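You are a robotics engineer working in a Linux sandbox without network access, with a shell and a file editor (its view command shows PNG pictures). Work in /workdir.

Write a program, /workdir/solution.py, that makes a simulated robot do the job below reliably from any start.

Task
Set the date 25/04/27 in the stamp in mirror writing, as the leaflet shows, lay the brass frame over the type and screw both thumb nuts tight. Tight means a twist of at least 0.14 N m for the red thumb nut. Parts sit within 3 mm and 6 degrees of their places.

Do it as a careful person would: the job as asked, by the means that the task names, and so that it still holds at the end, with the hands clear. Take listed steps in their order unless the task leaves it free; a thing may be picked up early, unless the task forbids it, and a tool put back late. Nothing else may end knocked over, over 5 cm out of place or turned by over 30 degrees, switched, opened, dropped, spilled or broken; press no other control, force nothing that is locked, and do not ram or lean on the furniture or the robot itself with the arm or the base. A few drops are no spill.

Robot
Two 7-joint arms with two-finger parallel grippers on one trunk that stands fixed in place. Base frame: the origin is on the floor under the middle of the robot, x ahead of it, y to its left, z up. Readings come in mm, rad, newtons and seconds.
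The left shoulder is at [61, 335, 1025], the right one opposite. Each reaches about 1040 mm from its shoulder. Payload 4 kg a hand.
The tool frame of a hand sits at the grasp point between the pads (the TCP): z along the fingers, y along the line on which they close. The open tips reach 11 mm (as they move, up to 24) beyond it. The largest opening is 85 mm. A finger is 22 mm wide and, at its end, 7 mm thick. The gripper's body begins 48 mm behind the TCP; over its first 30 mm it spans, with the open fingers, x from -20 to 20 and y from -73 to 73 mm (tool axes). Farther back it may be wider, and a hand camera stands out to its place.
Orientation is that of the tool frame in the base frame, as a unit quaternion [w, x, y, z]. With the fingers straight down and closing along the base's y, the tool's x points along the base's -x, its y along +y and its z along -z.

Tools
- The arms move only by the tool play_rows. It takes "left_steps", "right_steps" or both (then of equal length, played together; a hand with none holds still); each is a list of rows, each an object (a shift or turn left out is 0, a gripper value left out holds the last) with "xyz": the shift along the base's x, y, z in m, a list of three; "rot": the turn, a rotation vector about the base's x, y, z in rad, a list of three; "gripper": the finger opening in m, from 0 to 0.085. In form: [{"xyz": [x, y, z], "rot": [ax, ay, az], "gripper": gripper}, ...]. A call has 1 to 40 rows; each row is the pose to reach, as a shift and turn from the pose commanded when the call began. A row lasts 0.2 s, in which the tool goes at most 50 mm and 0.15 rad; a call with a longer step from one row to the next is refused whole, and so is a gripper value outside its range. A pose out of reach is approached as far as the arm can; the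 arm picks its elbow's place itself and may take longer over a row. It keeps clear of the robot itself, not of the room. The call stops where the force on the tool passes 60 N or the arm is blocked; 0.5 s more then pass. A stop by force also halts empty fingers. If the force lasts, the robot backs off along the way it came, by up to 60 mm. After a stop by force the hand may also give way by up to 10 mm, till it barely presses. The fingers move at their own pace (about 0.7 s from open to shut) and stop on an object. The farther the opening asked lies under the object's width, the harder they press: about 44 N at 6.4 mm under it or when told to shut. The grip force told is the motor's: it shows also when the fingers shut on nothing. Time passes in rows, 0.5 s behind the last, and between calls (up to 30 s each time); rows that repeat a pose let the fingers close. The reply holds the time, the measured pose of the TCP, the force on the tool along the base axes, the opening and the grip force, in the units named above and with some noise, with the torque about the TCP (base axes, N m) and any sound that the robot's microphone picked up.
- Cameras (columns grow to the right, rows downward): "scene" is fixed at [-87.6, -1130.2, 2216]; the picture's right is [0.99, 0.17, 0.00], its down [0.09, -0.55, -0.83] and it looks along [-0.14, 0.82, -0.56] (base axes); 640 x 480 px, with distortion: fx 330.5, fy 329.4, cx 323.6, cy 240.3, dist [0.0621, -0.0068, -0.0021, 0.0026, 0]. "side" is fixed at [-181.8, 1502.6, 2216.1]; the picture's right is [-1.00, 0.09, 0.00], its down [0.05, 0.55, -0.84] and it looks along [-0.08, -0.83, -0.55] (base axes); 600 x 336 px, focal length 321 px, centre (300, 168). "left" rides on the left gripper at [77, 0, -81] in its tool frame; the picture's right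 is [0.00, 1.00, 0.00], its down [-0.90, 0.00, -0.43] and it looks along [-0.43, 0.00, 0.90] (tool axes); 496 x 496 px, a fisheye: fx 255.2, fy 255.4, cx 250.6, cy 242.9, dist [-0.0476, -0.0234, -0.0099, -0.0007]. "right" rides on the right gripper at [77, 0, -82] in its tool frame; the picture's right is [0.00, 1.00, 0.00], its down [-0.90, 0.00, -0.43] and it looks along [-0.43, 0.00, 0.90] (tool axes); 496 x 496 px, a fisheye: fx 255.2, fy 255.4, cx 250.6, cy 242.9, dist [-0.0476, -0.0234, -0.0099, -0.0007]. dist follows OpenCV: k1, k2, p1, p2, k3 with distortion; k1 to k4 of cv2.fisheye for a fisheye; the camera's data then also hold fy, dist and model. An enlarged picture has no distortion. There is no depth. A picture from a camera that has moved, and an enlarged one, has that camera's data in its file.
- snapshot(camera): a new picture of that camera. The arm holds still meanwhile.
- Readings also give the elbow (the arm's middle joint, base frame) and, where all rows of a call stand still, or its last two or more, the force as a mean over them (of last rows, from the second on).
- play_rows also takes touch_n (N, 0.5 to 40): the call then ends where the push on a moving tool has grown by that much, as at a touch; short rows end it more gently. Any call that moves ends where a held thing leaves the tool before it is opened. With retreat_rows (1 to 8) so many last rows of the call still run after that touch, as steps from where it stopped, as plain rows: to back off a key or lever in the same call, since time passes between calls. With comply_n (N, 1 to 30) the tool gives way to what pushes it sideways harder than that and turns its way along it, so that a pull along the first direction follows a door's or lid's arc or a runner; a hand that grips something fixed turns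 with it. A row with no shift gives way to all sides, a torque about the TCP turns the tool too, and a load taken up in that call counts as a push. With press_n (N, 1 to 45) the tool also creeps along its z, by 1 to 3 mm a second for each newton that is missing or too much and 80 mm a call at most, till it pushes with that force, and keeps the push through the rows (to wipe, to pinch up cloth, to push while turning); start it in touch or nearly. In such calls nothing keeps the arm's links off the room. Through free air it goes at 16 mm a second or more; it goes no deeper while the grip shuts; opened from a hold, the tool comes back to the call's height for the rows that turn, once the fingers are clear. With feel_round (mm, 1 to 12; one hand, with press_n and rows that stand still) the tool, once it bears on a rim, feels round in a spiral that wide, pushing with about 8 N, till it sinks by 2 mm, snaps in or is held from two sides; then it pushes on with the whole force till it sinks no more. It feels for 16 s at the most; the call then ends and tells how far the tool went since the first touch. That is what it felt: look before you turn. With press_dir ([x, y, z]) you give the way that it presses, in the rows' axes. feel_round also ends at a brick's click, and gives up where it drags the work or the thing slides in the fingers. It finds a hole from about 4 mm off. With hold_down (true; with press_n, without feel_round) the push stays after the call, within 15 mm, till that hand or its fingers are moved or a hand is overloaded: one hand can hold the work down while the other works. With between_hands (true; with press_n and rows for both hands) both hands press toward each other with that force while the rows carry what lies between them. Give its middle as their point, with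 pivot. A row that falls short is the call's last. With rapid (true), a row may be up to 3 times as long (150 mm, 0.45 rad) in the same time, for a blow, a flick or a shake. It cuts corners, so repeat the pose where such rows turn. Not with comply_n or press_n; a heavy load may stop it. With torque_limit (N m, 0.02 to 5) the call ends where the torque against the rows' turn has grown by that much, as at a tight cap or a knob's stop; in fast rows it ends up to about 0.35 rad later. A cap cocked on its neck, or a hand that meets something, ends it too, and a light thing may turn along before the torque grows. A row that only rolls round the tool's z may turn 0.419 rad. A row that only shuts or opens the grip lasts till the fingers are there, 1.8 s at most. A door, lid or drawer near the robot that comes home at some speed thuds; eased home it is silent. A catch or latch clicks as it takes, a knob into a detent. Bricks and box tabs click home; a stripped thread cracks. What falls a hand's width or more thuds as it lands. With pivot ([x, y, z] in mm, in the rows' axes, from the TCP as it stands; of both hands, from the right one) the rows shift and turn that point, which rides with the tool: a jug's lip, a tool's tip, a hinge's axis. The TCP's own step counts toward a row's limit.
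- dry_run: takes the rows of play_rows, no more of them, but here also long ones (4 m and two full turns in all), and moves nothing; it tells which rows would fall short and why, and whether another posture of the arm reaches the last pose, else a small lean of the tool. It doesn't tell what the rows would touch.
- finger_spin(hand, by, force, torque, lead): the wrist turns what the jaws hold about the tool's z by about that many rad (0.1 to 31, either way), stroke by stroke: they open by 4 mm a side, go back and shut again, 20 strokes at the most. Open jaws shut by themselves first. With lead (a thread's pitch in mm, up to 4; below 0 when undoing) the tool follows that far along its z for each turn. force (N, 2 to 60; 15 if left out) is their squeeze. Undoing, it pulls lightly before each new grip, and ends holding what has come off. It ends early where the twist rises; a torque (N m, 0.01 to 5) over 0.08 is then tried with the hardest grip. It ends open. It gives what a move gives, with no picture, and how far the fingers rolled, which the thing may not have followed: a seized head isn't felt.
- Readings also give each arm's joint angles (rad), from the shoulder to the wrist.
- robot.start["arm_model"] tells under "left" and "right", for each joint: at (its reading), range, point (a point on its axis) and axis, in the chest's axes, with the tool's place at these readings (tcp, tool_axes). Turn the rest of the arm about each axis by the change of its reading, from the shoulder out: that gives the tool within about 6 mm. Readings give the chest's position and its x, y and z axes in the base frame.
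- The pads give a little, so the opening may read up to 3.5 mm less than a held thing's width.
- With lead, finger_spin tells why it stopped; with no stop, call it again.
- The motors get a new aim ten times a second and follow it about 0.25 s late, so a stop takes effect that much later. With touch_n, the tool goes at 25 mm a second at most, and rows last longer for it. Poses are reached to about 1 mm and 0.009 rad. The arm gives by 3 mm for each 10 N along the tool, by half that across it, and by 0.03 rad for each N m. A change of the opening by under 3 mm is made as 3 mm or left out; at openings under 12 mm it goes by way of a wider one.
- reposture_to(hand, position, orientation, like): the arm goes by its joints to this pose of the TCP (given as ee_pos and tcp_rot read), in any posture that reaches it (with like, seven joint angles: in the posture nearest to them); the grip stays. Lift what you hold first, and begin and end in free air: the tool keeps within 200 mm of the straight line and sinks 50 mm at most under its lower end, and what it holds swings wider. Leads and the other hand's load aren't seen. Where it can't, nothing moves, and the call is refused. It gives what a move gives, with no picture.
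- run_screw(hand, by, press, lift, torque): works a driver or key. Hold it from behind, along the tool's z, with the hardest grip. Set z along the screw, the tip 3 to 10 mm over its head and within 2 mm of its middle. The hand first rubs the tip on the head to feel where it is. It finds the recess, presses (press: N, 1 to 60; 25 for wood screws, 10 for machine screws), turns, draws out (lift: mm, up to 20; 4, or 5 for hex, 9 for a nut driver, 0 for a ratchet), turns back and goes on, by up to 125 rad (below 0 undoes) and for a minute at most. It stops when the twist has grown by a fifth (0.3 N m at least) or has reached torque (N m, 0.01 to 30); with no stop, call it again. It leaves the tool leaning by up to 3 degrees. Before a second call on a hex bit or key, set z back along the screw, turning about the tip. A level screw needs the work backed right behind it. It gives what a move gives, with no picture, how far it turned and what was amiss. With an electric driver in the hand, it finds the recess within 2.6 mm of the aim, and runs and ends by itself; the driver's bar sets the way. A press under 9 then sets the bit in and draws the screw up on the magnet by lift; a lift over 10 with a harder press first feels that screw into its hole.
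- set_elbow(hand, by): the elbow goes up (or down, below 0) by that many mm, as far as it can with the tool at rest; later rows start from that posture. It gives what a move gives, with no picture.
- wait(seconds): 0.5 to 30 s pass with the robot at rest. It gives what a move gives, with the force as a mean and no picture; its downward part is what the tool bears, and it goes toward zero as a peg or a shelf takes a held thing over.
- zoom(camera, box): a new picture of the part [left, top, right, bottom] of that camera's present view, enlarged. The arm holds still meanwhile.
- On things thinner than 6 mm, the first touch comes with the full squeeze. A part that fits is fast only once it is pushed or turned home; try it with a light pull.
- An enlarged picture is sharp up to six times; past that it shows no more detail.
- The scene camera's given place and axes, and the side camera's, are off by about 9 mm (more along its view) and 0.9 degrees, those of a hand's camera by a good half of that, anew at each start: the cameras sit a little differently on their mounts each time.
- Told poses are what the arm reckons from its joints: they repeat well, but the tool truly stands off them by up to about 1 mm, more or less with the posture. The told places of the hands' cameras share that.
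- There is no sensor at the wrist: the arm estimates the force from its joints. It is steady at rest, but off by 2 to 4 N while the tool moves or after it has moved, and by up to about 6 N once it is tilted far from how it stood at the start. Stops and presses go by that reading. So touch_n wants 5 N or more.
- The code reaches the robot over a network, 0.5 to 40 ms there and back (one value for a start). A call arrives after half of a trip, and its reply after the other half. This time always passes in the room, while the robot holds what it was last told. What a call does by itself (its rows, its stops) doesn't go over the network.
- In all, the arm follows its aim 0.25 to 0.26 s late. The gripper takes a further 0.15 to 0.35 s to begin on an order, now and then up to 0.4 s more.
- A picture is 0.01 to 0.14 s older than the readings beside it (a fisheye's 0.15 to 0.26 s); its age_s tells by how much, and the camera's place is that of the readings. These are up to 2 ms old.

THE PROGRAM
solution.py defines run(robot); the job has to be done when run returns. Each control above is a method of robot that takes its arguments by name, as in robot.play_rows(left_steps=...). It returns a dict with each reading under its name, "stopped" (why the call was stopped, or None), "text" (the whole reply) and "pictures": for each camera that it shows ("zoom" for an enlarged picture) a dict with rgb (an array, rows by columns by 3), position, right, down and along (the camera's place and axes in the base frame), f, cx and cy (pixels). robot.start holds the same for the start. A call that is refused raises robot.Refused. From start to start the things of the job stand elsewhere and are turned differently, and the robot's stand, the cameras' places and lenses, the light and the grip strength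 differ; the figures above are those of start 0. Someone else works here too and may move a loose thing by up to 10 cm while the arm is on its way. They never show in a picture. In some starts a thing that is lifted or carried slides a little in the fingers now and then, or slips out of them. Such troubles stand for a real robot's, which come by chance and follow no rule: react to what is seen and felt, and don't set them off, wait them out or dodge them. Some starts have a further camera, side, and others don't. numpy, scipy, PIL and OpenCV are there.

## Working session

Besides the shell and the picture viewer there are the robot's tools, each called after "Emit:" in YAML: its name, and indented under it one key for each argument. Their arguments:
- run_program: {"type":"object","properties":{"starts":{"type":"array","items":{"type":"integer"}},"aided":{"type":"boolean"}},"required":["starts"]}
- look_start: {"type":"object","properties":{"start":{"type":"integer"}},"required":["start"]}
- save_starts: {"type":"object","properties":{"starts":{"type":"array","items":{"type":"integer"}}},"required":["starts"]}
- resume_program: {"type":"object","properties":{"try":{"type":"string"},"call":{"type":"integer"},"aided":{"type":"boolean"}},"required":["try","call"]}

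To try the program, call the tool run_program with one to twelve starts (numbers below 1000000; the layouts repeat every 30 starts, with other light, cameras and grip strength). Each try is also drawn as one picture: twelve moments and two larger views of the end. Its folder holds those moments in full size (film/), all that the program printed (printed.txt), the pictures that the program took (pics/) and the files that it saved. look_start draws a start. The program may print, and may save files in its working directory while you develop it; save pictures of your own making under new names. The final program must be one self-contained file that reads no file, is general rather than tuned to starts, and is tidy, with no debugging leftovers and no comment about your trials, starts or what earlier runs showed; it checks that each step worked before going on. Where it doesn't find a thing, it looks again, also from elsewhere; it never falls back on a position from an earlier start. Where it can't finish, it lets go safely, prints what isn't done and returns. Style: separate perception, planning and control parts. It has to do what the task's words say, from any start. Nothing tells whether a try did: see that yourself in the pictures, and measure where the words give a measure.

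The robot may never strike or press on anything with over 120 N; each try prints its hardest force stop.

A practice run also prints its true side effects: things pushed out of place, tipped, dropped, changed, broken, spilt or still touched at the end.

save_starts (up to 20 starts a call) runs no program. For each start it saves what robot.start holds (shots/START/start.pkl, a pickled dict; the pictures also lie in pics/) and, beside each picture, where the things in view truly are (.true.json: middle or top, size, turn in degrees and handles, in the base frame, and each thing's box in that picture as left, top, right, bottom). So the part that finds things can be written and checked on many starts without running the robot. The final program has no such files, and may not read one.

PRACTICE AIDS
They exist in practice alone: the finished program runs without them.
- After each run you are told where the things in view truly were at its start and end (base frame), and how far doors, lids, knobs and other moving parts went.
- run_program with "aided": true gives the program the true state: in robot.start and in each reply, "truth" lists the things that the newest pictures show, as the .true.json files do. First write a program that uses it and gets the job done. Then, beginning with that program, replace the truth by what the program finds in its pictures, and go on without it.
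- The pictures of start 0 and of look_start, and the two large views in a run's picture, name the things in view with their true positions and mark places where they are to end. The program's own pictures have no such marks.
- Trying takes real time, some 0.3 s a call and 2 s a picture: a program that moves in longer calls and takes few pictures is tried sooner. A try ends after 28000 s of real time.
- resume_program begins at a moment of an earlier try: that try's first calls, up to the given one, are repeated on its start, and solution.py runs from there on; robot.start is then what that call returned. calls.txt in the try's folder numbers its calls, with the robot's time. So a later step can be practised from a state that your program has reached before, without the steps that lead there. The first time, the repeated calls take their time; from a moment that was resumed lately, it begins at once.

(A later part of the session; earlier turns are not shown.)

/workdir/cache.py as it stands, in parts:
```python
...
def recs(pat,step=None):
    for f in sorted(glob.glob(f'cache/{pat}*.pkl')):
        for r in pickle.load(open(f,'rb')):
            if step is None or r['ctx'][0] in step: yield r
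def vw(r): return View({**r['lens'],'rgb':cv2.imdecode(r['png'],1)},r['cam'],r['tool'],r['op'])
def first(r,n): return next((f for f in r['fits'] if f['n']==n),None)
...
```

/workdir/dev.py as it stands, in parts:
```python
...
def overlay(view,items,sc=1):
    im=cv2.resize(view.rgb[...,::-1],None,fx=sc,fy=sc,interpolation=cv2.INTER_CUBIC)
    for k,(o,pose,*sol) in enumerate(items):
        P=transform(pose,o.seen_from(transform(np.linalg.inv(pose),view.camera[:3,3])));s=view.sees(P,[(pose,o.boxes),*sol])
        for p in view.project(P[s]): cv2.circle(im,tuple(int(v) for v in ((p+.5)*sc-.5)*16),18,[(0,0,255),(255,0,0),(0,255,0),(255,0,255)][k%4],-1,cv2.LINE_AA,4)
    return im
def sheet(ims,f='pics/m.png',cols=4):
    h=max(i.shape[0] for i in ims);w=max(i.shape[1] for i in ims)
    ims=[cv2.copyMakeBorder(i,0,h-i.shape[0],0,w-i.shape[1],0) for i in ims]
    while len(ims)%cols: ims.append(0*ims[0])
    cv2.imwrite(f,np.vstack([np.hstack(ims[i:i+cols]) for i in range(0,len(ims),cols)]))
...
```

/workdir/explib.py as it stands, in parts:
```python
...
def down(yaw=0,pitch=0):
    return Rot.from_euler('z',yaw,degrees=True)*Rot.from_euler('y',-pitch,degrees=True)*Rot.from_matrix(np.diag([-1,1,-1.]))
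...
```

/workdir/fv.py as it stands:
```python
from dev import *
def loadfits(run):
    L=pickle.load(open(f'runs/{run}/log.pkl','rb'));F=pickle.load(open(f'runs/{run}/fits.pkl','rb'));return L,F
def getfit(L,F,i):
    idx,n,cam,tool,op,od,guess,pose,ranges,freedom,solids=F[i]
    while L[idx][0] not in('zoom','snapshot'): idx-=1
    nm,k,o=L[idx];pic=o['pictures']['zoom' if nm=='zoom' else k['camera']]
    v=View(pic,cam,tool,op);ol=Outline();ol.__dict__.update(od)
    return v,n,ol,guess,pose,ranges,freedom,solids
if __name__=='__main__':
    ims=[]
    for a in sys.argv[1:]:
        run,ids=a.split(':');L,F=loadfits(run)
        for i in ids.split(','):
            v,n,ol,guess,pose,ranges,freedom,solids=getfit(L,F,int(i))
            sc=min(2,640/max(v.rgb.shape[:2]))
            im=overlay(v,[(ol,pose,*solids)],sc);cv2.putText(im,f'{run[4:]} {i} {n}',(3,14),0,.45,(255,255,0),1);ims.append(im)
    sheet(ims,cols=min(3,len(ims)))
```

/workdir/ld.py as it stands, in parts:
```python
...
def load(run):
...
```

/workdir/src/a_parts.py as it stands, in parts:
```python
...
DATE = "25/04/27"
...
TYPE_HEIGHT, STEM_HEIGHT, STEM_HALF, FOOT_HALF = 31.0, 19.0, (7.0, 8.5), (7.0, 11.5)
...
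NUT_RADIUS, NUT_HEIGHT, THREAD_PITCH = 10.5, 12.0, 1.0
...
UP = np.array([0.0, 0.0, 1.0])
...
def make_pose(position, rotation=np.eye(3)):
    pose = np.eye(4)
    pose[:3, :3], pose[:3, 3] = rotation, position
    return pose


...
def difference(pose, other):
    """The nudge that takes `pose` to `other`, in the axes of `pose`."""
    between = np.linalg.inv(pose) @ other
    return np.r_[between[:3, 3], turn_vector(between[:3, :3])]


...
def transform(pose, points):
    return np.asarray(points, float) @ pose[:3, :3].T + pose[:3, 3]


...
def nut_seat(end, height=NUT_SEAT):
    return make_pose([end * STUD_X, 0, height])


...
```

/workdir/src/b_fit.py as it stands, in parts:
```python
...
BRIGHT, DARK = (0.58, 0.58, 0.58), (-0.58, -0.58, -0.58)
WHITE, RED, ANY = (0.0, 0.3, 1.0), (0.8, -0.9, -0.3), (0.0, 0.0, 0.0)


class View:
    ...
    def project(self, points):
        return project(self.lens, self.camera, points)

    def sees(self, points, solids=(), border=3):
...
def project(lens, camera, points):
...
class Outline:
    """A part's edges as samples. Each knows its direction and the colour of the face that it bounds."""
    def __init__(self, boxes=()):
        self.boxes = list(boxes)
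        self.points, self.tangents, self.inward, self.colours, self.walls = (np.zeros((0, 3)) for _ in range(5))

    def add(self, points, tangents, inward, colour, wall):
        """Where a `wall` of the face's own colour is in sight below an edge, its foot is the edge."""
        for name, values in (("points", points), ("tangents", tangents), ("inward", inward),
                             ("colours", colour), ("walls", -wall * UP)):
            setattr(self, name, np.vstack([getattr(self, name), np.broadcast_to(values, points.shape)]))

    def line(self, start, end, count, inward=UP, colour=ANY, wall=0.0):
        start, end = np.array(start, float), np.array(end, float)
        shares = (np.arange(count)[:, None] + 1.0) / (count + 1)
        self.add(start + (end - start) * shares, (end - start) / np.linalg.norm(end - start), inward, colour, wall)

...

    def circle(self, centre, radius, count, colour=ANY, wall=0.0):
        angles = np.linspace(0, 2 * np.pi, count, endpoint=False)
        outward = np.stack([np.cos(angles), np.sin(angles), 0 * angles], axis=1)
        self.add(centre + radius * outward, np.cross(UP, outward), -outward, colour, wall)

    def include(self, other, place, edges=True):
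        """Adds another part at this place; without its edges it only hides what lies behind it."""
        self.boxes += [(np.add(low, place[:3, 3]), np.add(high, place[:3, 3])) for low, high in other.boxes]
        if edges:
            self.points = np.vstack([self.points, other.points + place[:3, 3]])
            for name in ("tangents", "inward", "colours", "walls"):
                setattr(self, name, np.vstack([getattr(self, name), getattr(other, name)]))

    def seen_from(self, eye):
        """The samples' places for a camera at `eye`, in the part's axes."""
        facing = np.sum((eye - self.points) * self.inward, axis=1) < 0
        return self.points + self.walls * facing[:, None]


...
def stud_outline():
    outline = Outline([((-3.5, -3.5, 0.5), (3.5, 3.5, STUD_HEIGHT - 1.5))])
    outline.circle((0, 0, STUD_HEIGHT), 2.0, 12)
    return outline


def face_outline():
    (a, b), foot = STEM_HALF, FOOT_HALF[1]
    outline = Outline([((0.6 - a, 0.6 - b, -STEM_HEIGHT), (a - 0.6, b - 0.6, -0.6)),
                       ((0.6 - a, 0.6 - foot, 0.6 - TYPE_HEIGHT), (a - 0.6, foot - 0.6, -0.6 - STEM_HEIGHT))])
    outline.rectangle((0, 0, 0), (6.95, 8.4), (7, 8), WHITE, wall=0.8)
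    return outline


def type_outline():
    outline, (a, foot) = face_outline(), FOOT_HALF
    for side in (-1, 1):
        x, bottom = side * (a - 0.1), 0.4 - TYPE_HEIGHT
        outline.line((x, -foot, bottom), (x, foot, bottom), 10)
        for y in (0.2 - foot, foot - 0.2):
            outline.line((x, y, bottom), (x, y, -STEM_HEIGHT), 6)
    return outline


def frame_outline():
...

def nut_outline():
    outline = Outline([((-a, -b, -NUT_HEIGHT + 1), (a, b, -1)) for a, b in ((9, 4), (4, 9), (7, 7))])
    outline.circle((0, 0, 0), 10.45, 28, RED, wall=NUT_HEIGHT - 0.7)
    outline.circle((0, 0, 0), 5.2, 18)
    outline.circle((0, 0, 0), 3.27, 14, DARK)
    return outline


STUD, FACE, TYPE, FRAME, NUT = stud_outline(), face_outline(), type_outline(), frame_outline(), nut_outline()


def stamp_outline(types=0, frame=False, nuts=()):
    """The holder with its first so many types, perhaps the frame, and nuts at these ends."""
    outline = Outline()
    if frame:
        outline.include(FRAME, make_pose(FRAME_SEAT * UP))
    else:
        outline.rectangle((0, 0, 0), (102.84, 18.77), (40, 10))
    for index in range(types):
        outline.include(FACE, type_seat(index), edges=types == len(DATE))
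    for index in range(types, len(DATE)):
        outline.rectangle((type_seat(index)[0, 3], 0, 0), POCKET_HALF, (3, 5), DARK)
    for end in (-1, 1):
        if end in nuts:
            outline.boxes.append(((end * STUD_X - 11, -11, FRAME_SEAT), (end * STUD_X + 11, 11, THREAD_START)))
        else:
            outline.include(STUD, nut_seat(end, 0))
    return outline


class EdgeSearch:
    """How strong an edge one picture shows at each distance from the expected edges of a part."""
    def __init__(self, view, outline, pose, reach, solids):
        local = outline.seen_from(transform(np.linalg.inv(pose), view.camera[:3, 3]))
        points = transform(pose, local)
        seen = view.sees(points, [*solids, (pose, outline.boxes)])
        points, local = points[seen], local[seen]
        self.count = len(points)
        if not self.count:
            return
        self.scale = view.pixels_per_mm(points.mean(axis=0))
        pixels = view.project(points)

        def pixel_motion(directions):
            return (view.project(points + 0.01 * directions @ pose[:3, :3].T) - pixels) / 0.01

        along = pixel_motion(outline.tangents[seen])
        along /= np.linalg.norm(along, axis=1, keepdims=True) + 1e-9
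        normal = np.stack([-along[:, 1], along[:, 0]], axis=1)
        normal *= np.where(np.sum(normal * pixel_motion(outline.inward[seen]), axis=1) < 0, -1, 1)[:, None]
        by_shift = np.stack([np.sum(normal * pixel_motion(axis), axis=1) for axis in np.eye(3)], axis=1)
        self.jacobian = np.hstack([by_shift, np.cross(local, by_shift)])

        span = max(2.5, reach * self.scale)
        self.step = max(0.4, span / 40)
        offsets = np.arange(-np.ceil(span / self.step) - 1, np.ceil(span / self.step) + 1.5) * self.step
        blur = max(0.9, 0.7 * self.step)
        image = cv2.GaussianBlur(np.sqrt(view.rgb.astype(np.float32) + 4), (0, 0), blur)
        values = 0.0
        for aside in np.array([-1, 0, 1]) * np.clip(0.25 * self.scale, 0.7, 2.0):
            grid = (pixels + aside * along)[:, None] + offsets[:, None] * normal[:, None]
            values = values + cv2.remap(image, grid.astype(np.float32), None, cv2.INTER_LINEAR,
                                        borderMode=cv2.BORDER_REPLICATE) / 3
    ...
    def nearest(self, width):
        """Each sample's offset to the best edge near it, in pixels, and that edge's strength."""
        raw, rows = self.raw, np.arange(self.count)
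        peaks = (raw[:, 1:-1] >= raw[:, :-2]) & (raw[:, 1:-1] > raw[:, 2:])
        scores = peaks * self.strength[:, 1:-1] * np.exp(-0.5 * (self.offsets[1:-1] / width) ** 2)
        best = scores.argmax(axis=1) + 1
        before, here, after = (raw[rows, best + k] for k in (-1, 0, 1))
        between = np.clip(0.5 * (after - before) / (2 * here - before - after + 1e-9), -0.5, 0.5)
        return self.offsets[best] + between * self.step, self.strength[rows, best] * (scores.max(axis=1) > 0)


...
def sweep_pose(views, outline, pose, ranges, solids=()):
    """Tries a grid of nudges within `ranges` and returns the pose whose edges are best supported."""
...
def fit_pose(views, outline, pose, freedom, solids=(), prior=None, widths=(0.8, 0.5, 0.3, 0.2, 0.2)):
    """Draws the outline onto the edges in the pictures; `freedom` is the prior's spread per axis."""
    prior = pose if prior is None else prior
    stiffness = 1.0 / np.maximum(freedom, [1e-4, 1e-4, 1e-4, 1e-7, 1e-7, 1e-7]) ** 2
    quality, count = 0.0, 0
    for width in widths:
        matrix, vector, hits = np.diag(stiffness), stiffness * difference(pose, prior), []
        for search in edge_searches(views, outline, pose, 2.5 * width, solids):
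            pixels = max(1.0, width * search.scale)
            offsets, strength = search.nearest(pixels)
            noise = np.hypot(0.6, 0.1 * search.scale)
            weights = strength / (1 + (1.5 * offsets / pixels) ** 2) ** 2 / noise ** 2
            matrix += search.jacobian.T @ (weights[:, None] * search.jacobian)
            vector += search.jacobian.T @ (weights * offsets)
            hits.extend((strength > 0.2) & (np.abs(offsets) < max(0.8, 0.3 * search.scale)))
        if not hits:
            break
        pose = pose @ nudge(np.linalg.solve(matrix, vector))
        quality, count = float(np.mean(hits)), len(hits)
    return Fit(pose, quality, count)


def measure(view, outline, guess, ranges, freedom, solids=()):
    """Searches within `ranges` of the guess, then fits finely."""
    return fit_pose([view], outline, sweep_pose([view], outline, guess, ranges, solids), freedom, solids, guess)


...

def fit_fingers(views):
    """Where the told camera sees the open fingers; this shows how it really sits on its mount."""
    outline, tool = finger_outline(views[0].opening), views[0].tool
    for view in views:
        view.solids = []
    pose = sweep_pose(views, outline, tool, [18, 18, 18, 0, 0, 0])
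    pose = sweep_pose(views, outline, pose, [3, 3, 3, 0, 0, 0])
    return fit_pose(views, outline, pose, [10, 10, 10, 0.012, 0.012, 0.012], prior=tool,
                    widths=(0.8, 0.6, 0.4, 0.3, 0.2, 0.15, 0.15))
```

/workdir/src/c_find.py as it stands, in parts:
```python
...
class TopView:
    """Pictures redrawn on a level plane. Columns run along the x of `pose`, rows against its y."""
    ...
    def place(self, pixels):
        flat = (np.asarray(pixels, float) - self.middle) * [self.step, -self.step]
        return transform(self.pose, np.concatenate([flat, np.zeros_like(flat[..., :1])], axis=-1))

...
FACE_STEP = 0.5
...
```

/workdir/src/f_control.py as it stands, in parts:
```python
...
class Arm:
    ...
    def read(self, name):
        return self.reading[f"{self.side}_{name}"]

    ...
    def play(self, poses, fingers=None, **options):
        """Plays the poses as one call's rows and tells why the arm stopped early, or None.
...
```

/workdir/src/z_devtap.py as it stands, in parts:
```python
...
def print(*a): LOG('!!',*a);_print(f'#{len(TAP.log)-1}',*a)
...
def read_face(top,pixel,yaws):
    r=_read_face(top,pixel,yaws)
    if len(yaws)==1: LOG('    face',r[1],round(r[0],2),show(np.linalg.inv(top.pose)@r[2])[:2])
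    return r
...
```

```bash
cd /workdir && cat > t16.py <<'E'
from cache import *
ims=[]
for n,step,ol,cnt in(('NUT',['put_nut_on','align'],NUT,4),('TYPE',['align'],TYPE,4)):
    k=0;last=None
    for r in recs('012',step):
        f=first(r,n)
        if f and r['run']!=last:
            last=r['run'];v=vw(r);im=overlay(v,[(ol,f['pose'])],1);ims.append(im);k+=1
            if k==cnt:break
sheet(ims)
E
python3 t16.py
```

```text
(no output)
```

View /workdir/pics/m.png

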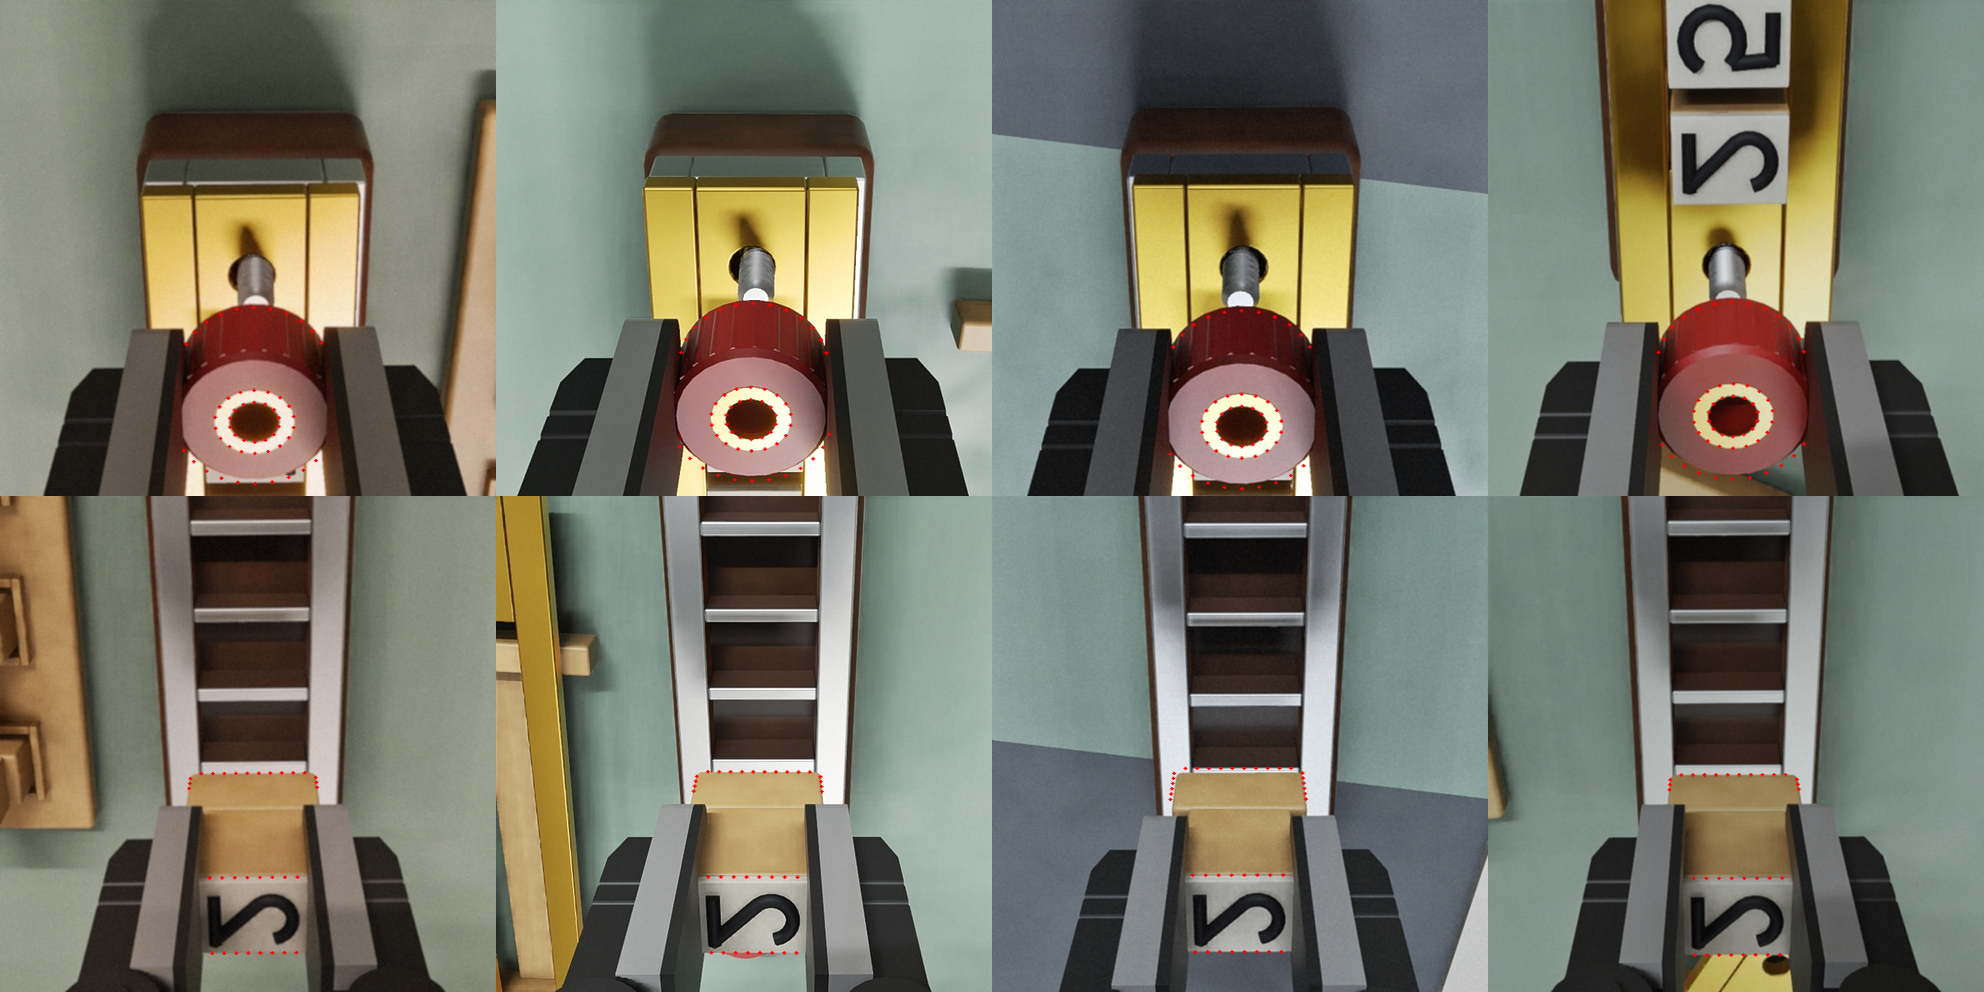

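```bash
cd /workdir && cp -r src src_012 && python3 - <<'E'
import re
p='src/b_fit.py';s=open(p).read()
def rep(a,b):
    global s
    assert s.count(a)==1,(s.count(a),a);s=s.replace(a,b)
rep('''WHITE, RED, ANY = (0.0, 0.3, 1.0), (0.8, -0.9, -0.3), (0.0, 0.0, 0.0)
''','''WHITE, RED, ANY = (0.0, 0.3, 1.0), (0.8, -0.9, -0.3), (0.0, 0.0, 0.0)
YELLOW, GREEN = (0.41, 0.41, -0.82), (0.0, 1.0, 0.0)
''')
rep('''        self.points, self.tangents, self.inward, self.colours, self.walls = (np.zeros((0, 3)) for _ in range(5))
''','''        self.points, self.tangents, self.inward, self.colours, self.walls = (np.zeros((0, 3)) for _ in range(5))
        self.play = np.zeros(0)
''')
rep('''            setattr(self, name, np.vstack([getattr(self, name), np.broadcast_to(values, points.shape)]))
''','''            setattr(self, name, np.vstack([getattr(self, name), np.broadcast_to(values, points.shape)]))
        self.play = np.r_[self.play, np.zeros(len(points))]
''')
rep('''    def circle(self, centre, radius, count, colour=ANY, wall=0.0):
        angles = np.linspace(0, 2 * np.pi, count, endpoint=False)
''','''    def circle(self, centre, radius, count, colour=ANY, wall=0.0, arc=2 * np.pi):
        angles = arc * ((np.arange(count) + 0.5) / count - 0.5)
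''')
rep('''    def include(self, other, place, edges=True):
        """Adds another part at this place; without its edges it only hides what lies behind it."""
''','''    def include(self, other, place, edges=True, play=0.0):
        """Adds a part that lies within `play` of this place; without its edges it only hides what is behind."""
''')
rep('''            self.points = np.vstack([self.points, other.points + place[:3, 3]])
''','''            self.points = np.vstack([self.points, other.points + place[:3, 3]])
            self.play = np.r_[self.play, other.play + play]
''')
rep('''        outline.line((x, -foot, bottom), (x, foot, bottom), 10)
        for y in (0.2 - foot, foot - 0.2):
            outline.line((x, y, bottom), (x, y, -STEM_HEIGHT), 6)
''','''        outline.line((x, -foot, bottom), (x, foot, bottom), 10, UP, YELLOW)
        for y in (0.2 - foot, foot - 0.2):
            outline.line((x, y, bottom), (x, y, -STEM_HEIGHT), 6, (0, -np.sign(y), 0), YELLOW)
''')
rep('''def nut_outline():
    outline = Outline([((-a, -b, -NUT_HEIGHT + 1), (a, b, -1)) for a, b in ((9, 4), (4, 9), (7, 7))])
    outline.circle((0, 0, 0), 10.45, 28, RED, wall=NUT_HEIGHT - 0.7)
    outline.circle((0, 0, 0), 5.2, 18)
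    outline.circle((0, 0, 0), 3.27, 14, DARK)
    return outline


STUD, FACE, TYPE, FRAME, NUT = stud_outline(), face_outline(), type_outline(), frame_outline(), nut_outline()
''','''def bush_outline():
    """The brass bush in a nut's top."""
    outline = Outline()
    outline.circle((0, 0, 0), 5.2, 24, GREEN)
    outline.circle((0, 0, 0), 3.27, 18, DARK)
    return outline


def nut_outline(radius=10.3, top=1.1, wall=10.0):
    outline = bush_outline()
    outline.boxes = [((-a, -b, 1.5 - NUT_HEIGHT), (a, b, -1.5)) for a, b in ((8.6, 3.6), (3.6, 8.6), (6.6, 6.6))]
    outline.circle((0, 0, -top), radius, 28, RED, wall=wall)
    return outline


def tip_outline():
    """What shows of a stud's tip down in a nut's bore: its rim on the side away from the camera."""
    outline = Outline()
    outline.circle((0, 0, 0), 2.0, 13, BRIGHT, arc=2.1)
    return outline


STUD, FACE, TYPE, FRAME = stud_outline(), face_outline(), type_outline(), frame_outline()
NUT, BUSH, TIP = nut_outline(), bush_outline(), tip_outline()
''')
rep('''edges=types == len(DATE))''','''edges=types == len(DATE) and not frame, play=0.5)''')
rep('''            outline.include(STUD, nut_seat(end, 0))''','''            outline.include(STUD, nut_seat(end, 0), play=0.8 * frame)''')
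rep('''        pixels = view.project(points)

        def pixel_motion''','''        self.play = outline.play[seen] * self.scale
        pixels = view.project(points)

        def pixel_motion''')
rep('''        span = max(2.5, reach * self.scale)
''','''        span = max(2.5, reach * self.scale, 2 * self.play.max())
''')
rep('''np.exp(-0.5 * (self.offsets[1:-1] / width) ** 2)''','''np.exp(-0.5 * (self.offsets[1:-1] / width[:, None]) ** 2)''')
rep('''            pixels = max(1.0, width * search.scale)
''','''            pixels = np.hypot(max(1.0, width * search.scale), search.play)
''')
rep('''            noise = np.hypot(0.6, 0.1 * search.scale)
''','''            variance = 0.6 ** 2 + (0.1 * search.scale) ** 2 + (0.5 * search.play) ** 2
''')
rep('''** 2) ** 2 / noise ** 2''','''** 2) ** 2 / variance''')
rep('''max(0.8, 0.3 * search.scale)))''','''max(0.8, 0.3 * search.scale) + search.play))''')
open(p,'w').write(s)
E
cat > t17.py <<'E'
from cache import *
R=[]
for r in recs('012',['put_nut_on','align','pick_nut','nut_gap']):
    f=first(r,'NUT')
    if f and r['ctx'][0]!='nut_gap':
        v=vw(r);R.append((r['ctx'][0],v,measure(v,BUSH,f['pose'],[1,1,0,0,0,0],[2,2,0,0,0,0])))
print(len(R),[round(x[2].quality,2) for x in R])
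R=R[::2]
for rad in(10.0,10.2,10.4):
  for top in(0.7,1.1,1.5):
    for bot in(11,11.5,12):
        o=nut_outline(rad,top,bot-top)
        q=[fit_pose([v],o,f.pose,[.01,.01,.01,0,0,0],widths=(0.2,)).quality for s,v,f in R]
        print(rad,top,bot,np.mean([a for a,x in zip(q,R) if x[0]=='align']).round(2),np.mean([a for a,x in zip(q,R) if x[0]!='align']).round(2))
E
python3 t17.py
```

```text
32 [1.0, 1.0, 1.0, 1.0, 1.0, 1.0, 1.0, 1.0, 1.0, 1.0, 1.0, 1.0, 1.0, 1.0, 1.0, 1.0, 1.0, 1.0, 1.0, 1.0, 1.0, 1.0, 1.0, 1.0, 1.0, 1.0, 1.0, 1.0, 1.0, 1.0, 1.0, 1.0]
10.0 0.7 11 0.79 0.74
10.0 0.7 11.5 0.79 0.73
10.0 0.7 12 0.78 0.73
10.0 1.1 11 0.69 0.65
10.0 1.1 11.5 0.68 0.64
10.0 1.1 12 0.67 0.64
10.0 1.5 11 0.68 0.65
10.0 1.5 11.5 0.68 0.65
10.0 1.5 12 0.67 0.65
10.2 0.7 11 0.82 0.85
10.2 0.7 11.5 0.82 0.85
10.2 0.7 12 0.86 0.89
10.2 1.1 11 0.77 0.82
10.2 1.1 11.5 0.76 0.82
10.2 1.1 12 0.81 0.86
10.2 1.5 11 0.69 0.65
10.2 1.5 11.5 0.69 0.66
10.2 1.5 12 0.73 0.69
10.4 0.7 11 0.84 0.92
10.4 0.7 11.5 0.87 0.94
10.4 0.7 12 0.96 1.0
10.4 1.1 11 0.83 0.92
10.4 1.1 11.5 0.86 0.94
10.4 1.1 12 0.95 1.0
10.4 1.5 11 0.75 0.89
10.4 1.5 11.5 0.78 0.91
10.4 1.5 12 0.87 0.97
```

```bash
cd /workdir && cat > t17.py <<'E'
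from cache import *
R=[]
for r in recs('012',['pick_nut','align']):
    f=first(r,'NUT')
    if f:
        v=vw(r);R.append((r['ctx'][0],v,measure(v,BUSH,f['pose'],[1,1,0,0,0,0],[2,2,0,0,0,0])))
o=Outline();o.boxes=NUT.boxes;o.circle((0,0,-0.9),10.4,12,RED,wall=11.1)
for st in('pick_nut','align'):
    A={}
    for s,v,f in R:
        if s!=st: continue
        e=EdgeSearch(v,o,f.pose,1.0,());off,w=e.nearest(np.full(e.count,.6*e.scale))
        loc=o.seen_from(transform(np.linalg.inv(f.pose),v.camera[:3,3]));seen=v.sees(transform(f.pose,loc),[(f.pose,o.boxes)])
        for p,a in zip(loc[seen],off): A.setdefault(tuple(p.round(1)),[]).append(a/e.scale)
    print(st)
    for k,a in A.items(): print(np.array(k),len(a),np.percentile(a,[10,50,90]).round(2))
E
python3 t17.py
```

```text
pick_nut
[-10.   -2.7 -12. ] 16 [-0.24 -0.16 -0.05]
[ -7.4  -7.4 -12. ] 16 [-0.23 -0.16 -0.  ]
[ -2.7 -10.  -12. ] 16 [-0.18 -0.06  0.28]
[  2.7 -10.   -0.9] 16 [-0.11 -0.06  0.02]
[ 7.4 -7.4 -0.9] 16 [-0.05 -0.    0.05]
[10.  -2.7 -0.9] 16 [-0.04  0.03  0.11]
[10.   2.7 -0.9] 16 [-0.02  0.04  0.1 ]
[ 7.4  7.4 -0.9] 16 [-0.05  0.    0.06]
[ 2.7 10.  -0.9] 16 [-0.1  -0.04  0.05]
[ -2.7  10.  -12. ] 16 [-0.24 -0.08  0.29]
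[ -7.4   7.4 -12. ] 16 [-0.21 -0.12 -0.05]
[-10.    2.7 -12. ] 16 [-0.24 -0.17 -0.08]
align
[-10.   -2.7 -12. ] 16 [-0.28 -0.21 -0.02]
[ -7.4  -7.4 -12. ] 16 [-0.31 -0.18 -0.01]
[ 7.4 -7.4 -0.9] 16 [-0.08  0.01  0.08]
[10.  -2.7 -0.9] 16 [-0.41 -0.02  0.12]
[10.   2.7 -0.9] 16 [-0.41 -0.02  0.1 ]
[ 7.4  7.4 -0.9] 16 [-0.07 -0.    0.09]
[ -7.4   7.4 -12. ] 16 [-0.21 -0.15 -0.01]
[-10.    2.7 -12. ] 16 [-0.27 -0.18 -0.04]
[ -2.7 -10.  -12. ] 10 [-0.54  0.15  0.49]
[  2.7 -10.   -0.9] 5 [-0.01  0.07  0.15]
[ 2.7 10.  -0.9] 6 [0.   0.14 0.29]
[ -2.7  10.  -12. ] 9 [-0.46 -0.06  0.35]
```

```bash
cd /workdir && python3 - <<'E'
p='src/b_fit.py';s=open(p).read()
def rep(a,b):
    global s
    assert s.count(a)==1,(s.count(a),a);s=s.replace(a,b)
rep("def nut_outline(radius=10.3, top=1.1, wall=10.0):","def nut_outline():")
rep("outline.circle((0, 0, -top), radius, 28, RED, wall=wall)","outline.circle((0, 0, -0.9), 10.4, 28, RED, wall=11.35)")
rep('''def fit_fingers(views):''','''def track_held(view, outline, guess, freedom):
    """Measures a part between the fingers, where it may have slid down."""
    slid = sweep_pose([view], outline, guess @ make_pose(-4.0 * UP), [0.5, 0, 6, 0, 0, 0])
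    slide = difference(guess, slid)[2]
    if abs(slide) < 1.3:
        return measure(view, outline, guess, [1, 0, 0, 0, 0, 0], freedom)
    freedom = [0.4, freedom[1], 3.0, *freedom[3:]]
    return fit_pose([view], outline, slid, freedom, prior=guess @ make_pose(slide * UP))


def fit_fingers(views):''')
open(p,'w').write(s)
E
cat > t18.py <<'E'
from cache import *
rng=np.random.default_rng(0)
FR={'TYPE':(TYPE,[1,0.2,0.3,0.002,0.005,0.003]),'FRAME':(FRAME,[1,0.5,0.5,0.01,0.02,0.01]),'NUT':(NUT,[1,0.3,0.3,0,0,0])}
res={}
for r in recs('012',['align']):
    for n,(ol,fr) in FR.items():
        f=first(r,n)
        if not f: continue
        v=vw(r);t=track_held(v,ol,f['guess'],fr);d=difference(f['guess'],t.pose)
        if abs(d[2])>.6 or t.quality<.8 or abs(d[0])>.8: print(r['run'],f['i'],n,d[:3],np.degrees(d[4]).round(1),round(t.quality,2),t.count)
        if t.quality<.85 or (n=='TYPE' and rng.random()<.6): continue
        for s in(0,2,3,4.5,8):
            g=t.pose@make_pose([rng.normal()*.3,0,s]);u=track_held(v,ol,g,fr);res.setdefault((n,s),[]).append([*difference(t.pose,u.pose)[[0,2]],u.quality])
for k,a in res.items():
    a=np.array(a);print(k,len(a),'dx',np.percentile(a[:,0],[0,5,95,100]).round(2),'dz',np.percentile(a[:,1],[0,5,95,100]).round(2),'q',np.percentile(a[:,2],[0,5,50]).round(2))
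E
python3 t18.py
```

```text
012_start62 15 TYPE [-0.37 -0.02 -0.16] -0.3 0.79 34
012_start62 19 TYPE [0.46 0.01 0.54] -0.4 0.76 34
012_start62 24 TYPE [ 0.07  0.05 -1.33] -0.0 0.71 34
012_start62 28 TYPE [ 0.54 -0.03 -0.01] -0.0 0.58 26
012_start62 35 TYPE [-0.5   0.15 -0.07] -0.1 0.71 34
012_start62 41 TYPE [-0.08 -0.15  0.05] 0.2 0.76 34
012_start62 45 TYPE [-0.08 -0.1   0.05] 0.2 0.76 34
012_start62 50 TYPE [-0.45  0.02 -0.24] -0.3 0.75 36
012_start62 54 TYPE [ 0.27 -0.08  1.18] -0.1 0.78 32
012_start62 59 TYPE [-0.33  0.02  1.48] 0.2 0.69 32
012_start62 63 TYPE [ 0.83  0.14 -0.06] -0.3 0.96 26
012_start62 66 TYPE [-0.03 -0.01 -0.07] -0.0 0.66 32
012_start62 70 TYPE [ 0.13  0.14 -0.03] -0.0 0.72 32
012_start62 75 TYPE [-0.49  0.04 -0.02] 0.1 0.59 34
012_start62 80 TYPE [-0.95  0.   -0.  ] 0.1 0.76 34
012_start62 82 TYPE [ 0.18 -0.03 -0.14] -0.2 0.79 34
012_start63 13 TYPE [-0.66 -0.06 -0.11] -0.3 0.79 34
012_start63 22 TYPE [-0.1   0.01  0.88] 0.2 1.0 32
012_start63 27 TYPE [ 0.32 -0.09  0.04] -0.1 0.76 34
012_start63 31 TYPE [-0.43 -0.01  1.62] 0.2 0.97 34
012_start63 38 TYPE [-0.27 -0.    1.32] 0.0 0.97 32
012_start63 50 TYPE [-0.12  0.01  0.88] 0.2 0.97 32
012_start63 54 TYPE [ 0.14  0.01 -0.88] -0.2 0.97 34
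012_start63 58 TYPE [ 0.13  0.   -0.94] -0.1 0.71 41
012_start64 3 TYPE [-0.12  0.02 -2.1 ] -0.2 1.0 38
012_start64 15 TYPE [-0.46  0.   -0.07] -0.2 0.74 34
012_start64 24 TYPE [-0.3  -0.02 -2.27] 0.1 0.97 38
012_start66 15 TYPE [-0.89 -0.03 -0.02] -0.1 0.91 34
012_start66 20 TYPE [-0.21 -0.03 -0.1 ] -0.1 0.75 32
012_start66 24 TYPE [ 0.04 -0.03 -0.05] -0.0 0.78 32
012_start66 29 TYPE [-0.37 -0.05 -0.13] -0.1 0.79 34
012_start66 33 TYPE [-0.03 -0.03  1.01] 0.0 0.86 28
012_start66 38 TYPE [ 0.27 -0.08  0.11] -0.0 0.69 39
012_start66 42 TYPE [ 0.1   0.03 -0.86] 0.0 0.85 34
012_start66 54 TYPE [-0.49 -0.05 -0.13] -0.3 0.75 32
012_start68 11 TYPE [ 0.08 -0.04 -0.71] -0.2 0.87 30
012_start68 46 TYPE [ 0.09 -0.03 -0.75] -0.2 0.75 32
012_start68 50 TYPE [ -0.13   0.07 -11.5 ] 0.0 0.39 46
012_start68 54 TYPE [-0.13 -0.07  0.31] 0.0 0.28 40
012_start68 59 TYPE [ 0.24 -0.01 -8.22] 0.0 0.3 56
012_start68 63 TYPE [-0.08  0.08  0.36] -0.0 0.49 45
012_start68 68 TYPE [ 0.01 -0.01 -0.08] -0.2 0.73 30
012_start68 75 FRAME [ 0.21 -0.01  0.74] -0.1 0.96 126
012_start70 8 TYPE [ 0.08  0.03 -2.36] -0.2 0.94 34
012_start70 15 TYPE [-0.41  0.07 -0.2 ] -0.4 0.79 34
012_start70 19 TYPE [-0.08 -0.04  0.03] 0.1 0.79 34
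012_start70 26 TYPE [-0.16 -0.05  0.08] 0.1 0.79 34
012_start70 36 TYPE [-0.08 -0.02  0.75] 0.2 0.81 32
012_start70 47 TYPE [-0.1  -0.07  0.05] 0.2 0.78 32
012_start70 54 TYPE [-0.14 -0.02 -0.01] 0.2 0.78 32
012_start72 15 TYPE [-0.31  0.03 -0.08] -0.1 0.75 32
012_start72 31 TYPE [-0.45 -0.04  1.4 ] 0.2 0.93 30
012_start72 45 TYPE [ 0.05  0.06 -0.07] -0.1 0.78 32
012_start72 52 TYPE [-0.28  0.02  1.65] 0.1 0.75 32
012_start74 9 TYPE [ 0.06 -0.   -4.96] 0.1 0.87 38
012_start74 25 TYPE [ 0.22  0.08 -0.12] -0.3 0.72 32
012_start74 51 TYPE [ 0.   -0.   -0.06] -0.1 0.62 32
012_start74 60 TYPE [ 0.17  0.05 -0.01] -0.0 0.68 28
012_start75 6 TYPE [ 0.23 -0.   -0.11] -0.3 0.76 34
012_start75 10 TYPE [-0.06 -0.1  -0.02] -0.1 0.76 34
012_start75 16 TYPE [-0.03 -0.08 -0.02] 0.1 0.76 34
012_start75 20 TYPE [-0.04 -0.11  0.04] 0.1 0.76 34
012_start75 25 TYPE [-0.38 -0.05 -0.03] 0.2 0.68 34
012_start75 29 TYPE [-0.04 -0.03  0.09] -0.1 0.79 34
012_start75 32 TYPE [-0.23 -0.04  0.02] 0.1 0.74 34
012_start75 36 TYPE [-0.01 -0.07  0.02] -0.1 0.65 34
012_start75 43 TYPE [-0.   -0.04 -0.02] 0.1 0.76 34
012_start75 50 TYPE [-0.12 -0.11  1.04] 0.0 0.76 34
012_start75 57 TYPE [-0.1  -0.14  0.08] 0.2 0.76 34
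012_start75 64 TYPE [-0.1  -0.06  1.22] -0.0 0.85 34
012_start75 71 TYPE [ 0.21 -0.05  0.23] 0.1 0.78 32
012_start76 3 TYPE [-0.03  0.04 -0.12] -0.3 0.72 32
012_start76 12 TYPE [-0.21  0.   -0.08] -0.1 0.53 32
012_start76 28 TYPE [ 0.26  0.06 -0.15] -0.3 0.75 32
012_start76 31 TYPE [-0.38  0.05 -0.12] -0.2 0.69 32
012_start76 36 TYPE [-0.19  0.06 -0.13] -0.2 0.59 32
012_start76 40 TYPE [ 0.1  -0.03  1.88] -0.1 0.73 22
012_start77 8 TYPE [-0.62 -0.07 -0.08] -0.1 0.56 32
012_start77 13 TYPE [ 0.19 -0.03 -0.13] -0.3 0.69 32
012_start77 24 TYPE [ 0.22  0.11 -0.11] -0.2 0.78 32
012_start77 29 TYPE [-0.57 -0.05 -0.01] -0.1 0.63 30
012_start77 43 TYPE [-0.11  0.01 -1.05] 0.1 0.76 34
012_start77 54 TYPE [-0.64 -0.07 -0.08] -0.1 0.69 32
012_start79 10 TYPE [-0.12 -0.01  0.04] 0.2 0.76 34
012_start79 15 TYPE [-0.42  0.05 -0.16] -0.3 0.76 34
012_start79 28 TYPE [ 0.21 -0.21 -1.01] -0.1 1.0 26
012_start79 30 TYPE [-0.39 -0.21 -0.2 ] -0.3 0.76 41
012_start79 36 TYPE [0.11 0.05 0.03] -0.0 0.33 45
012_start79 41 TYPE [0.12 0.04 0.02] 0.0 0.31 45
012_start79 46 TYPE [-0.02  0.03 -1.7 ] -0.0 0.31 45
012_start79 51 TYPE [-0.03  0.03 -1.75] -0.0 0.33 45
('TYPE', 0) 43 dx [-0.14 -0.09  0.07  0.16] dz [-0.2  -0.11  0.12  0.18] q [0.8  0.82 0.91]
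('TYPE', 2) 43 dx [-1.42 -1.2   0.19  0.28] dz [-0.31 -0.26  1.7   1.86] q [0.66 0.8  0.91]
('TYPE', 3) 43 dx [-0.61 -0.4   0.25  0.33] dz [-0.53 -0.37  0.46  0.73] q [0.76 0.83 0.91]
('TYPE', 4.5) 43 dx [-0.77 -0.3   0.42  0.64] dz [-0.93 -0.67  0.31  0.99] q [0.71 0.77 0.91]
('TYPE', 8) 43 dx [-0.43 -0.37  0.43  0.62] dz [-1.31 -0.93  0.55  0.64] q [0.74 0.79 0.91]
('FRAME', 0) 25 dx [-0.06 -0.04  0.03  0.35] dz [-0.19 -0.19  0.07  0.08] q [0.84 0.85 0.9 ]
('FRAME', 2) 25 dx [-0.17 -0.06  0.11  0.12] dz [-0.68 -0.39  0.37  0.49] q [0.82 0.83 0.9 ]
('FRAME', 3) 25 dx [-0.07 -0.05  0.08  0.39] dz [-0.62 -0.39  0.25  0.28] q [0.84 0.85 0.89]
('FRAME', 4.5) 25 dx [-0.09 -0.05  0.11  0.21] dz [-0.51 -0.35  0.26  0.42] q [0.84 0.85 0.9 ]
('FRAME', 8) 25 dx [-0.06 -0.05  0.03  0.03] dz [-0.54 -0.33  0.31  0.47] q [0.84 0.86 0.91]
('NUT', 0) 16 dx [-0.29 -0.18  0.17  0.22] dz [-0.29 -0.22  0.22  0.35] q [0.88 0.9  0.97]
('NUT', 2) 16 dx [-1.11 -0.44  0.31  0.45] dz [-0.58 -0.4   0.55  1.39] q [0.88 0.9  0.97]
('NUT', 3) 16 dx [-0.49 -0.28  0.39  0.51] dz [-0.53 -0.48  0.34  0.59] q [0.9  0.9  0.97]
('NUT', 4.5) 16 dx [-0.64 -0.57  0.46  0.61] dz [-0.63 -0.56  0.71  0.78] q [0.88 0.9  0.97]
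('NUT', 8) 16 dx [-0.42 -0.29  0.33  0.4 ] dz [-0.52 -0.37  0.38  0.52] q [0.9  0.91 0.97]
```

```bash
cd /workdir && cat > t19.py <<'E'
from cache import *
want=[a.split(':') for a in sys.argv[1:]];ims=[]
for run,i in want:
  for r in recs('012_start'+run,['align']):
    f=first(r,'TYPE')
    if f and f['i']==int(i):
        v=vw(r);t=track_held(v,TYPE,f['guess'],[1,0.2,0.3,0.002,0.005,0.003])
        im=overlay(v,[(TYPE,t.pose)],2);c=(v.project(transform(t.pose,[[0,0,-14]]))[0]*2).astype(int)
        im=cv2.copyMakeBorder(im,300,300,300,300,0)[c[1]+40:c[1]+560,c[0]+100:c[0]+500].copy();cv2.putText(im,f'{run} {i} {t.quality:.2f}',(3,14),0,.5,(255,255,0),1);ims.append(im)
sheet(ims)
E
python3 t19.py 62:28 62:75 76:12 77:8 77:29 63:31 72:52 76:40
```

```text
(no output)
```

View /workdir/pics/m.png

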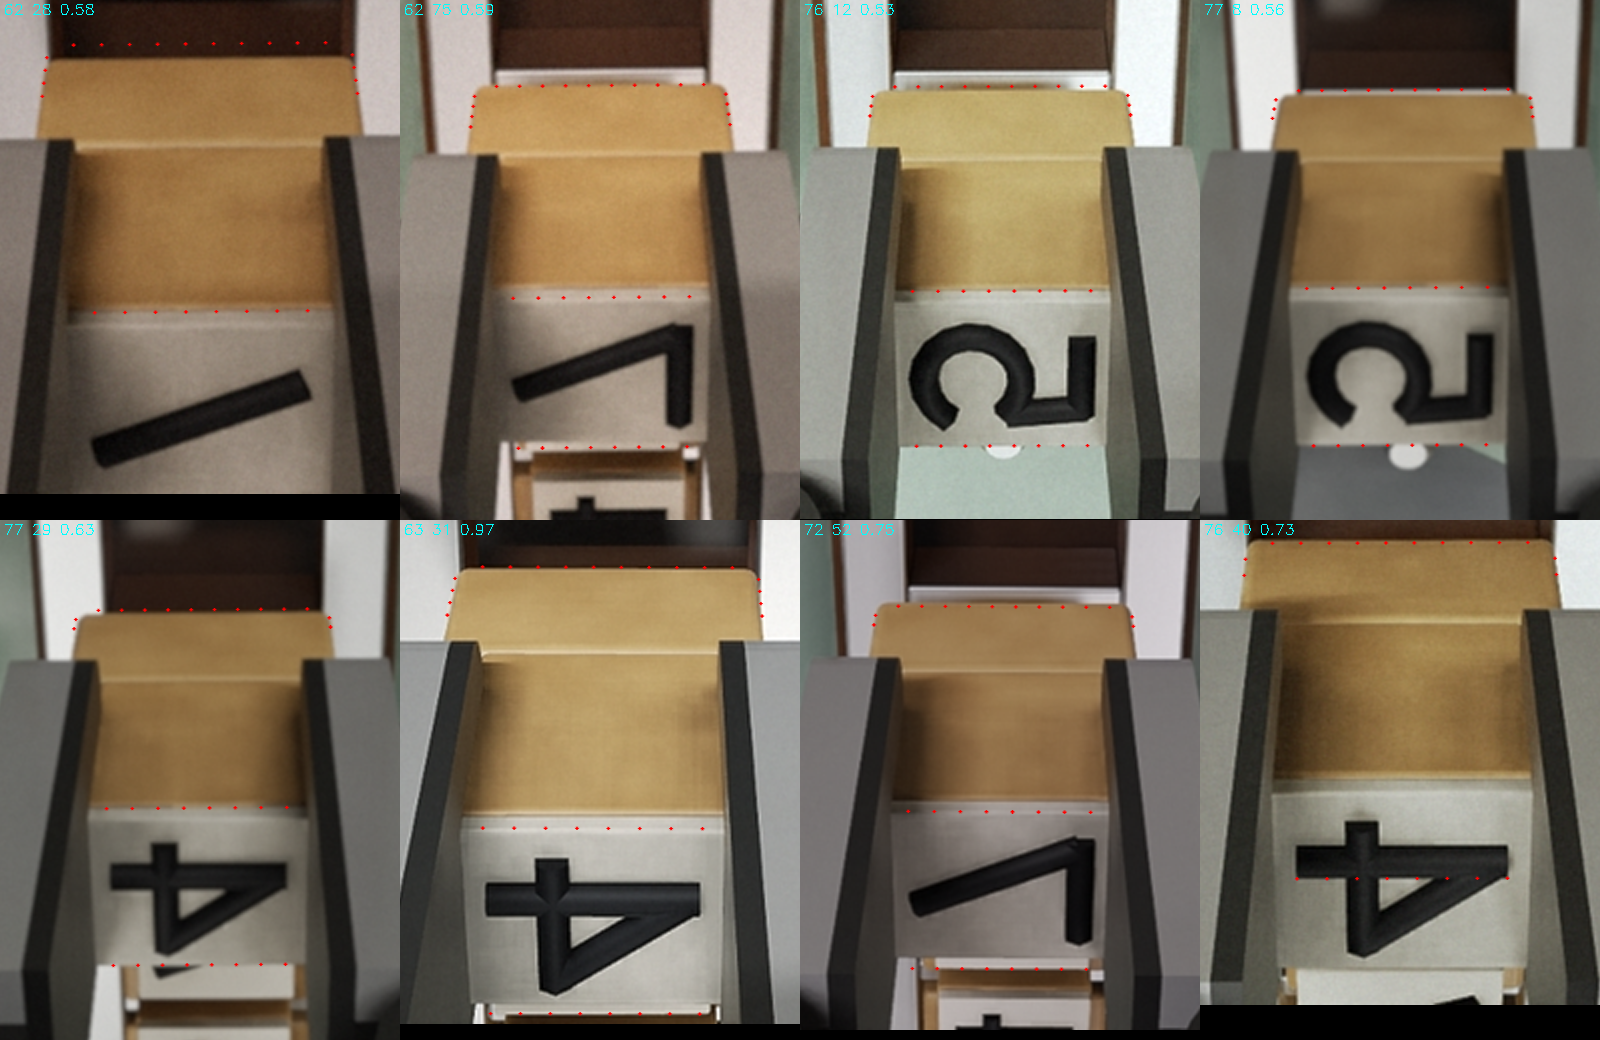

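```bash
cd /workdir && cat > t20.py <<'E'
from cache import *
# gather (character, pick view+pose, first in-hand view+guess)
import pickle
S=[]
for f in sorted(glob.glob('cache/012*.pkl')):
    R=pickle.load(open(f,'rb'))
    for a,b in zip(R,R[1:]):
        if a['ctx'][0]=='pick_type' and b['ctx'][0]=='align' and first(b,'TYPE'):
            fa=first(a,'TYPE');va=vw(a);top=TopView([va],fa['pose'],(12,12),FACE_STEP);sc,ch,pl=read_face(top,top.middle,[0.0])
            S.append((ch,a,b))
pickle.dump(S,open('cache/types.pk','wb'));print(len(S))
ims=[]
for ch,a,b in S[:60:8]:
    v=vw(a);ims.append(overlay(v,[(TYPE,first(a,'TYPE')['pose'])],1))
sheet(ims)
E
python3 t20.py
```

```text
76
```

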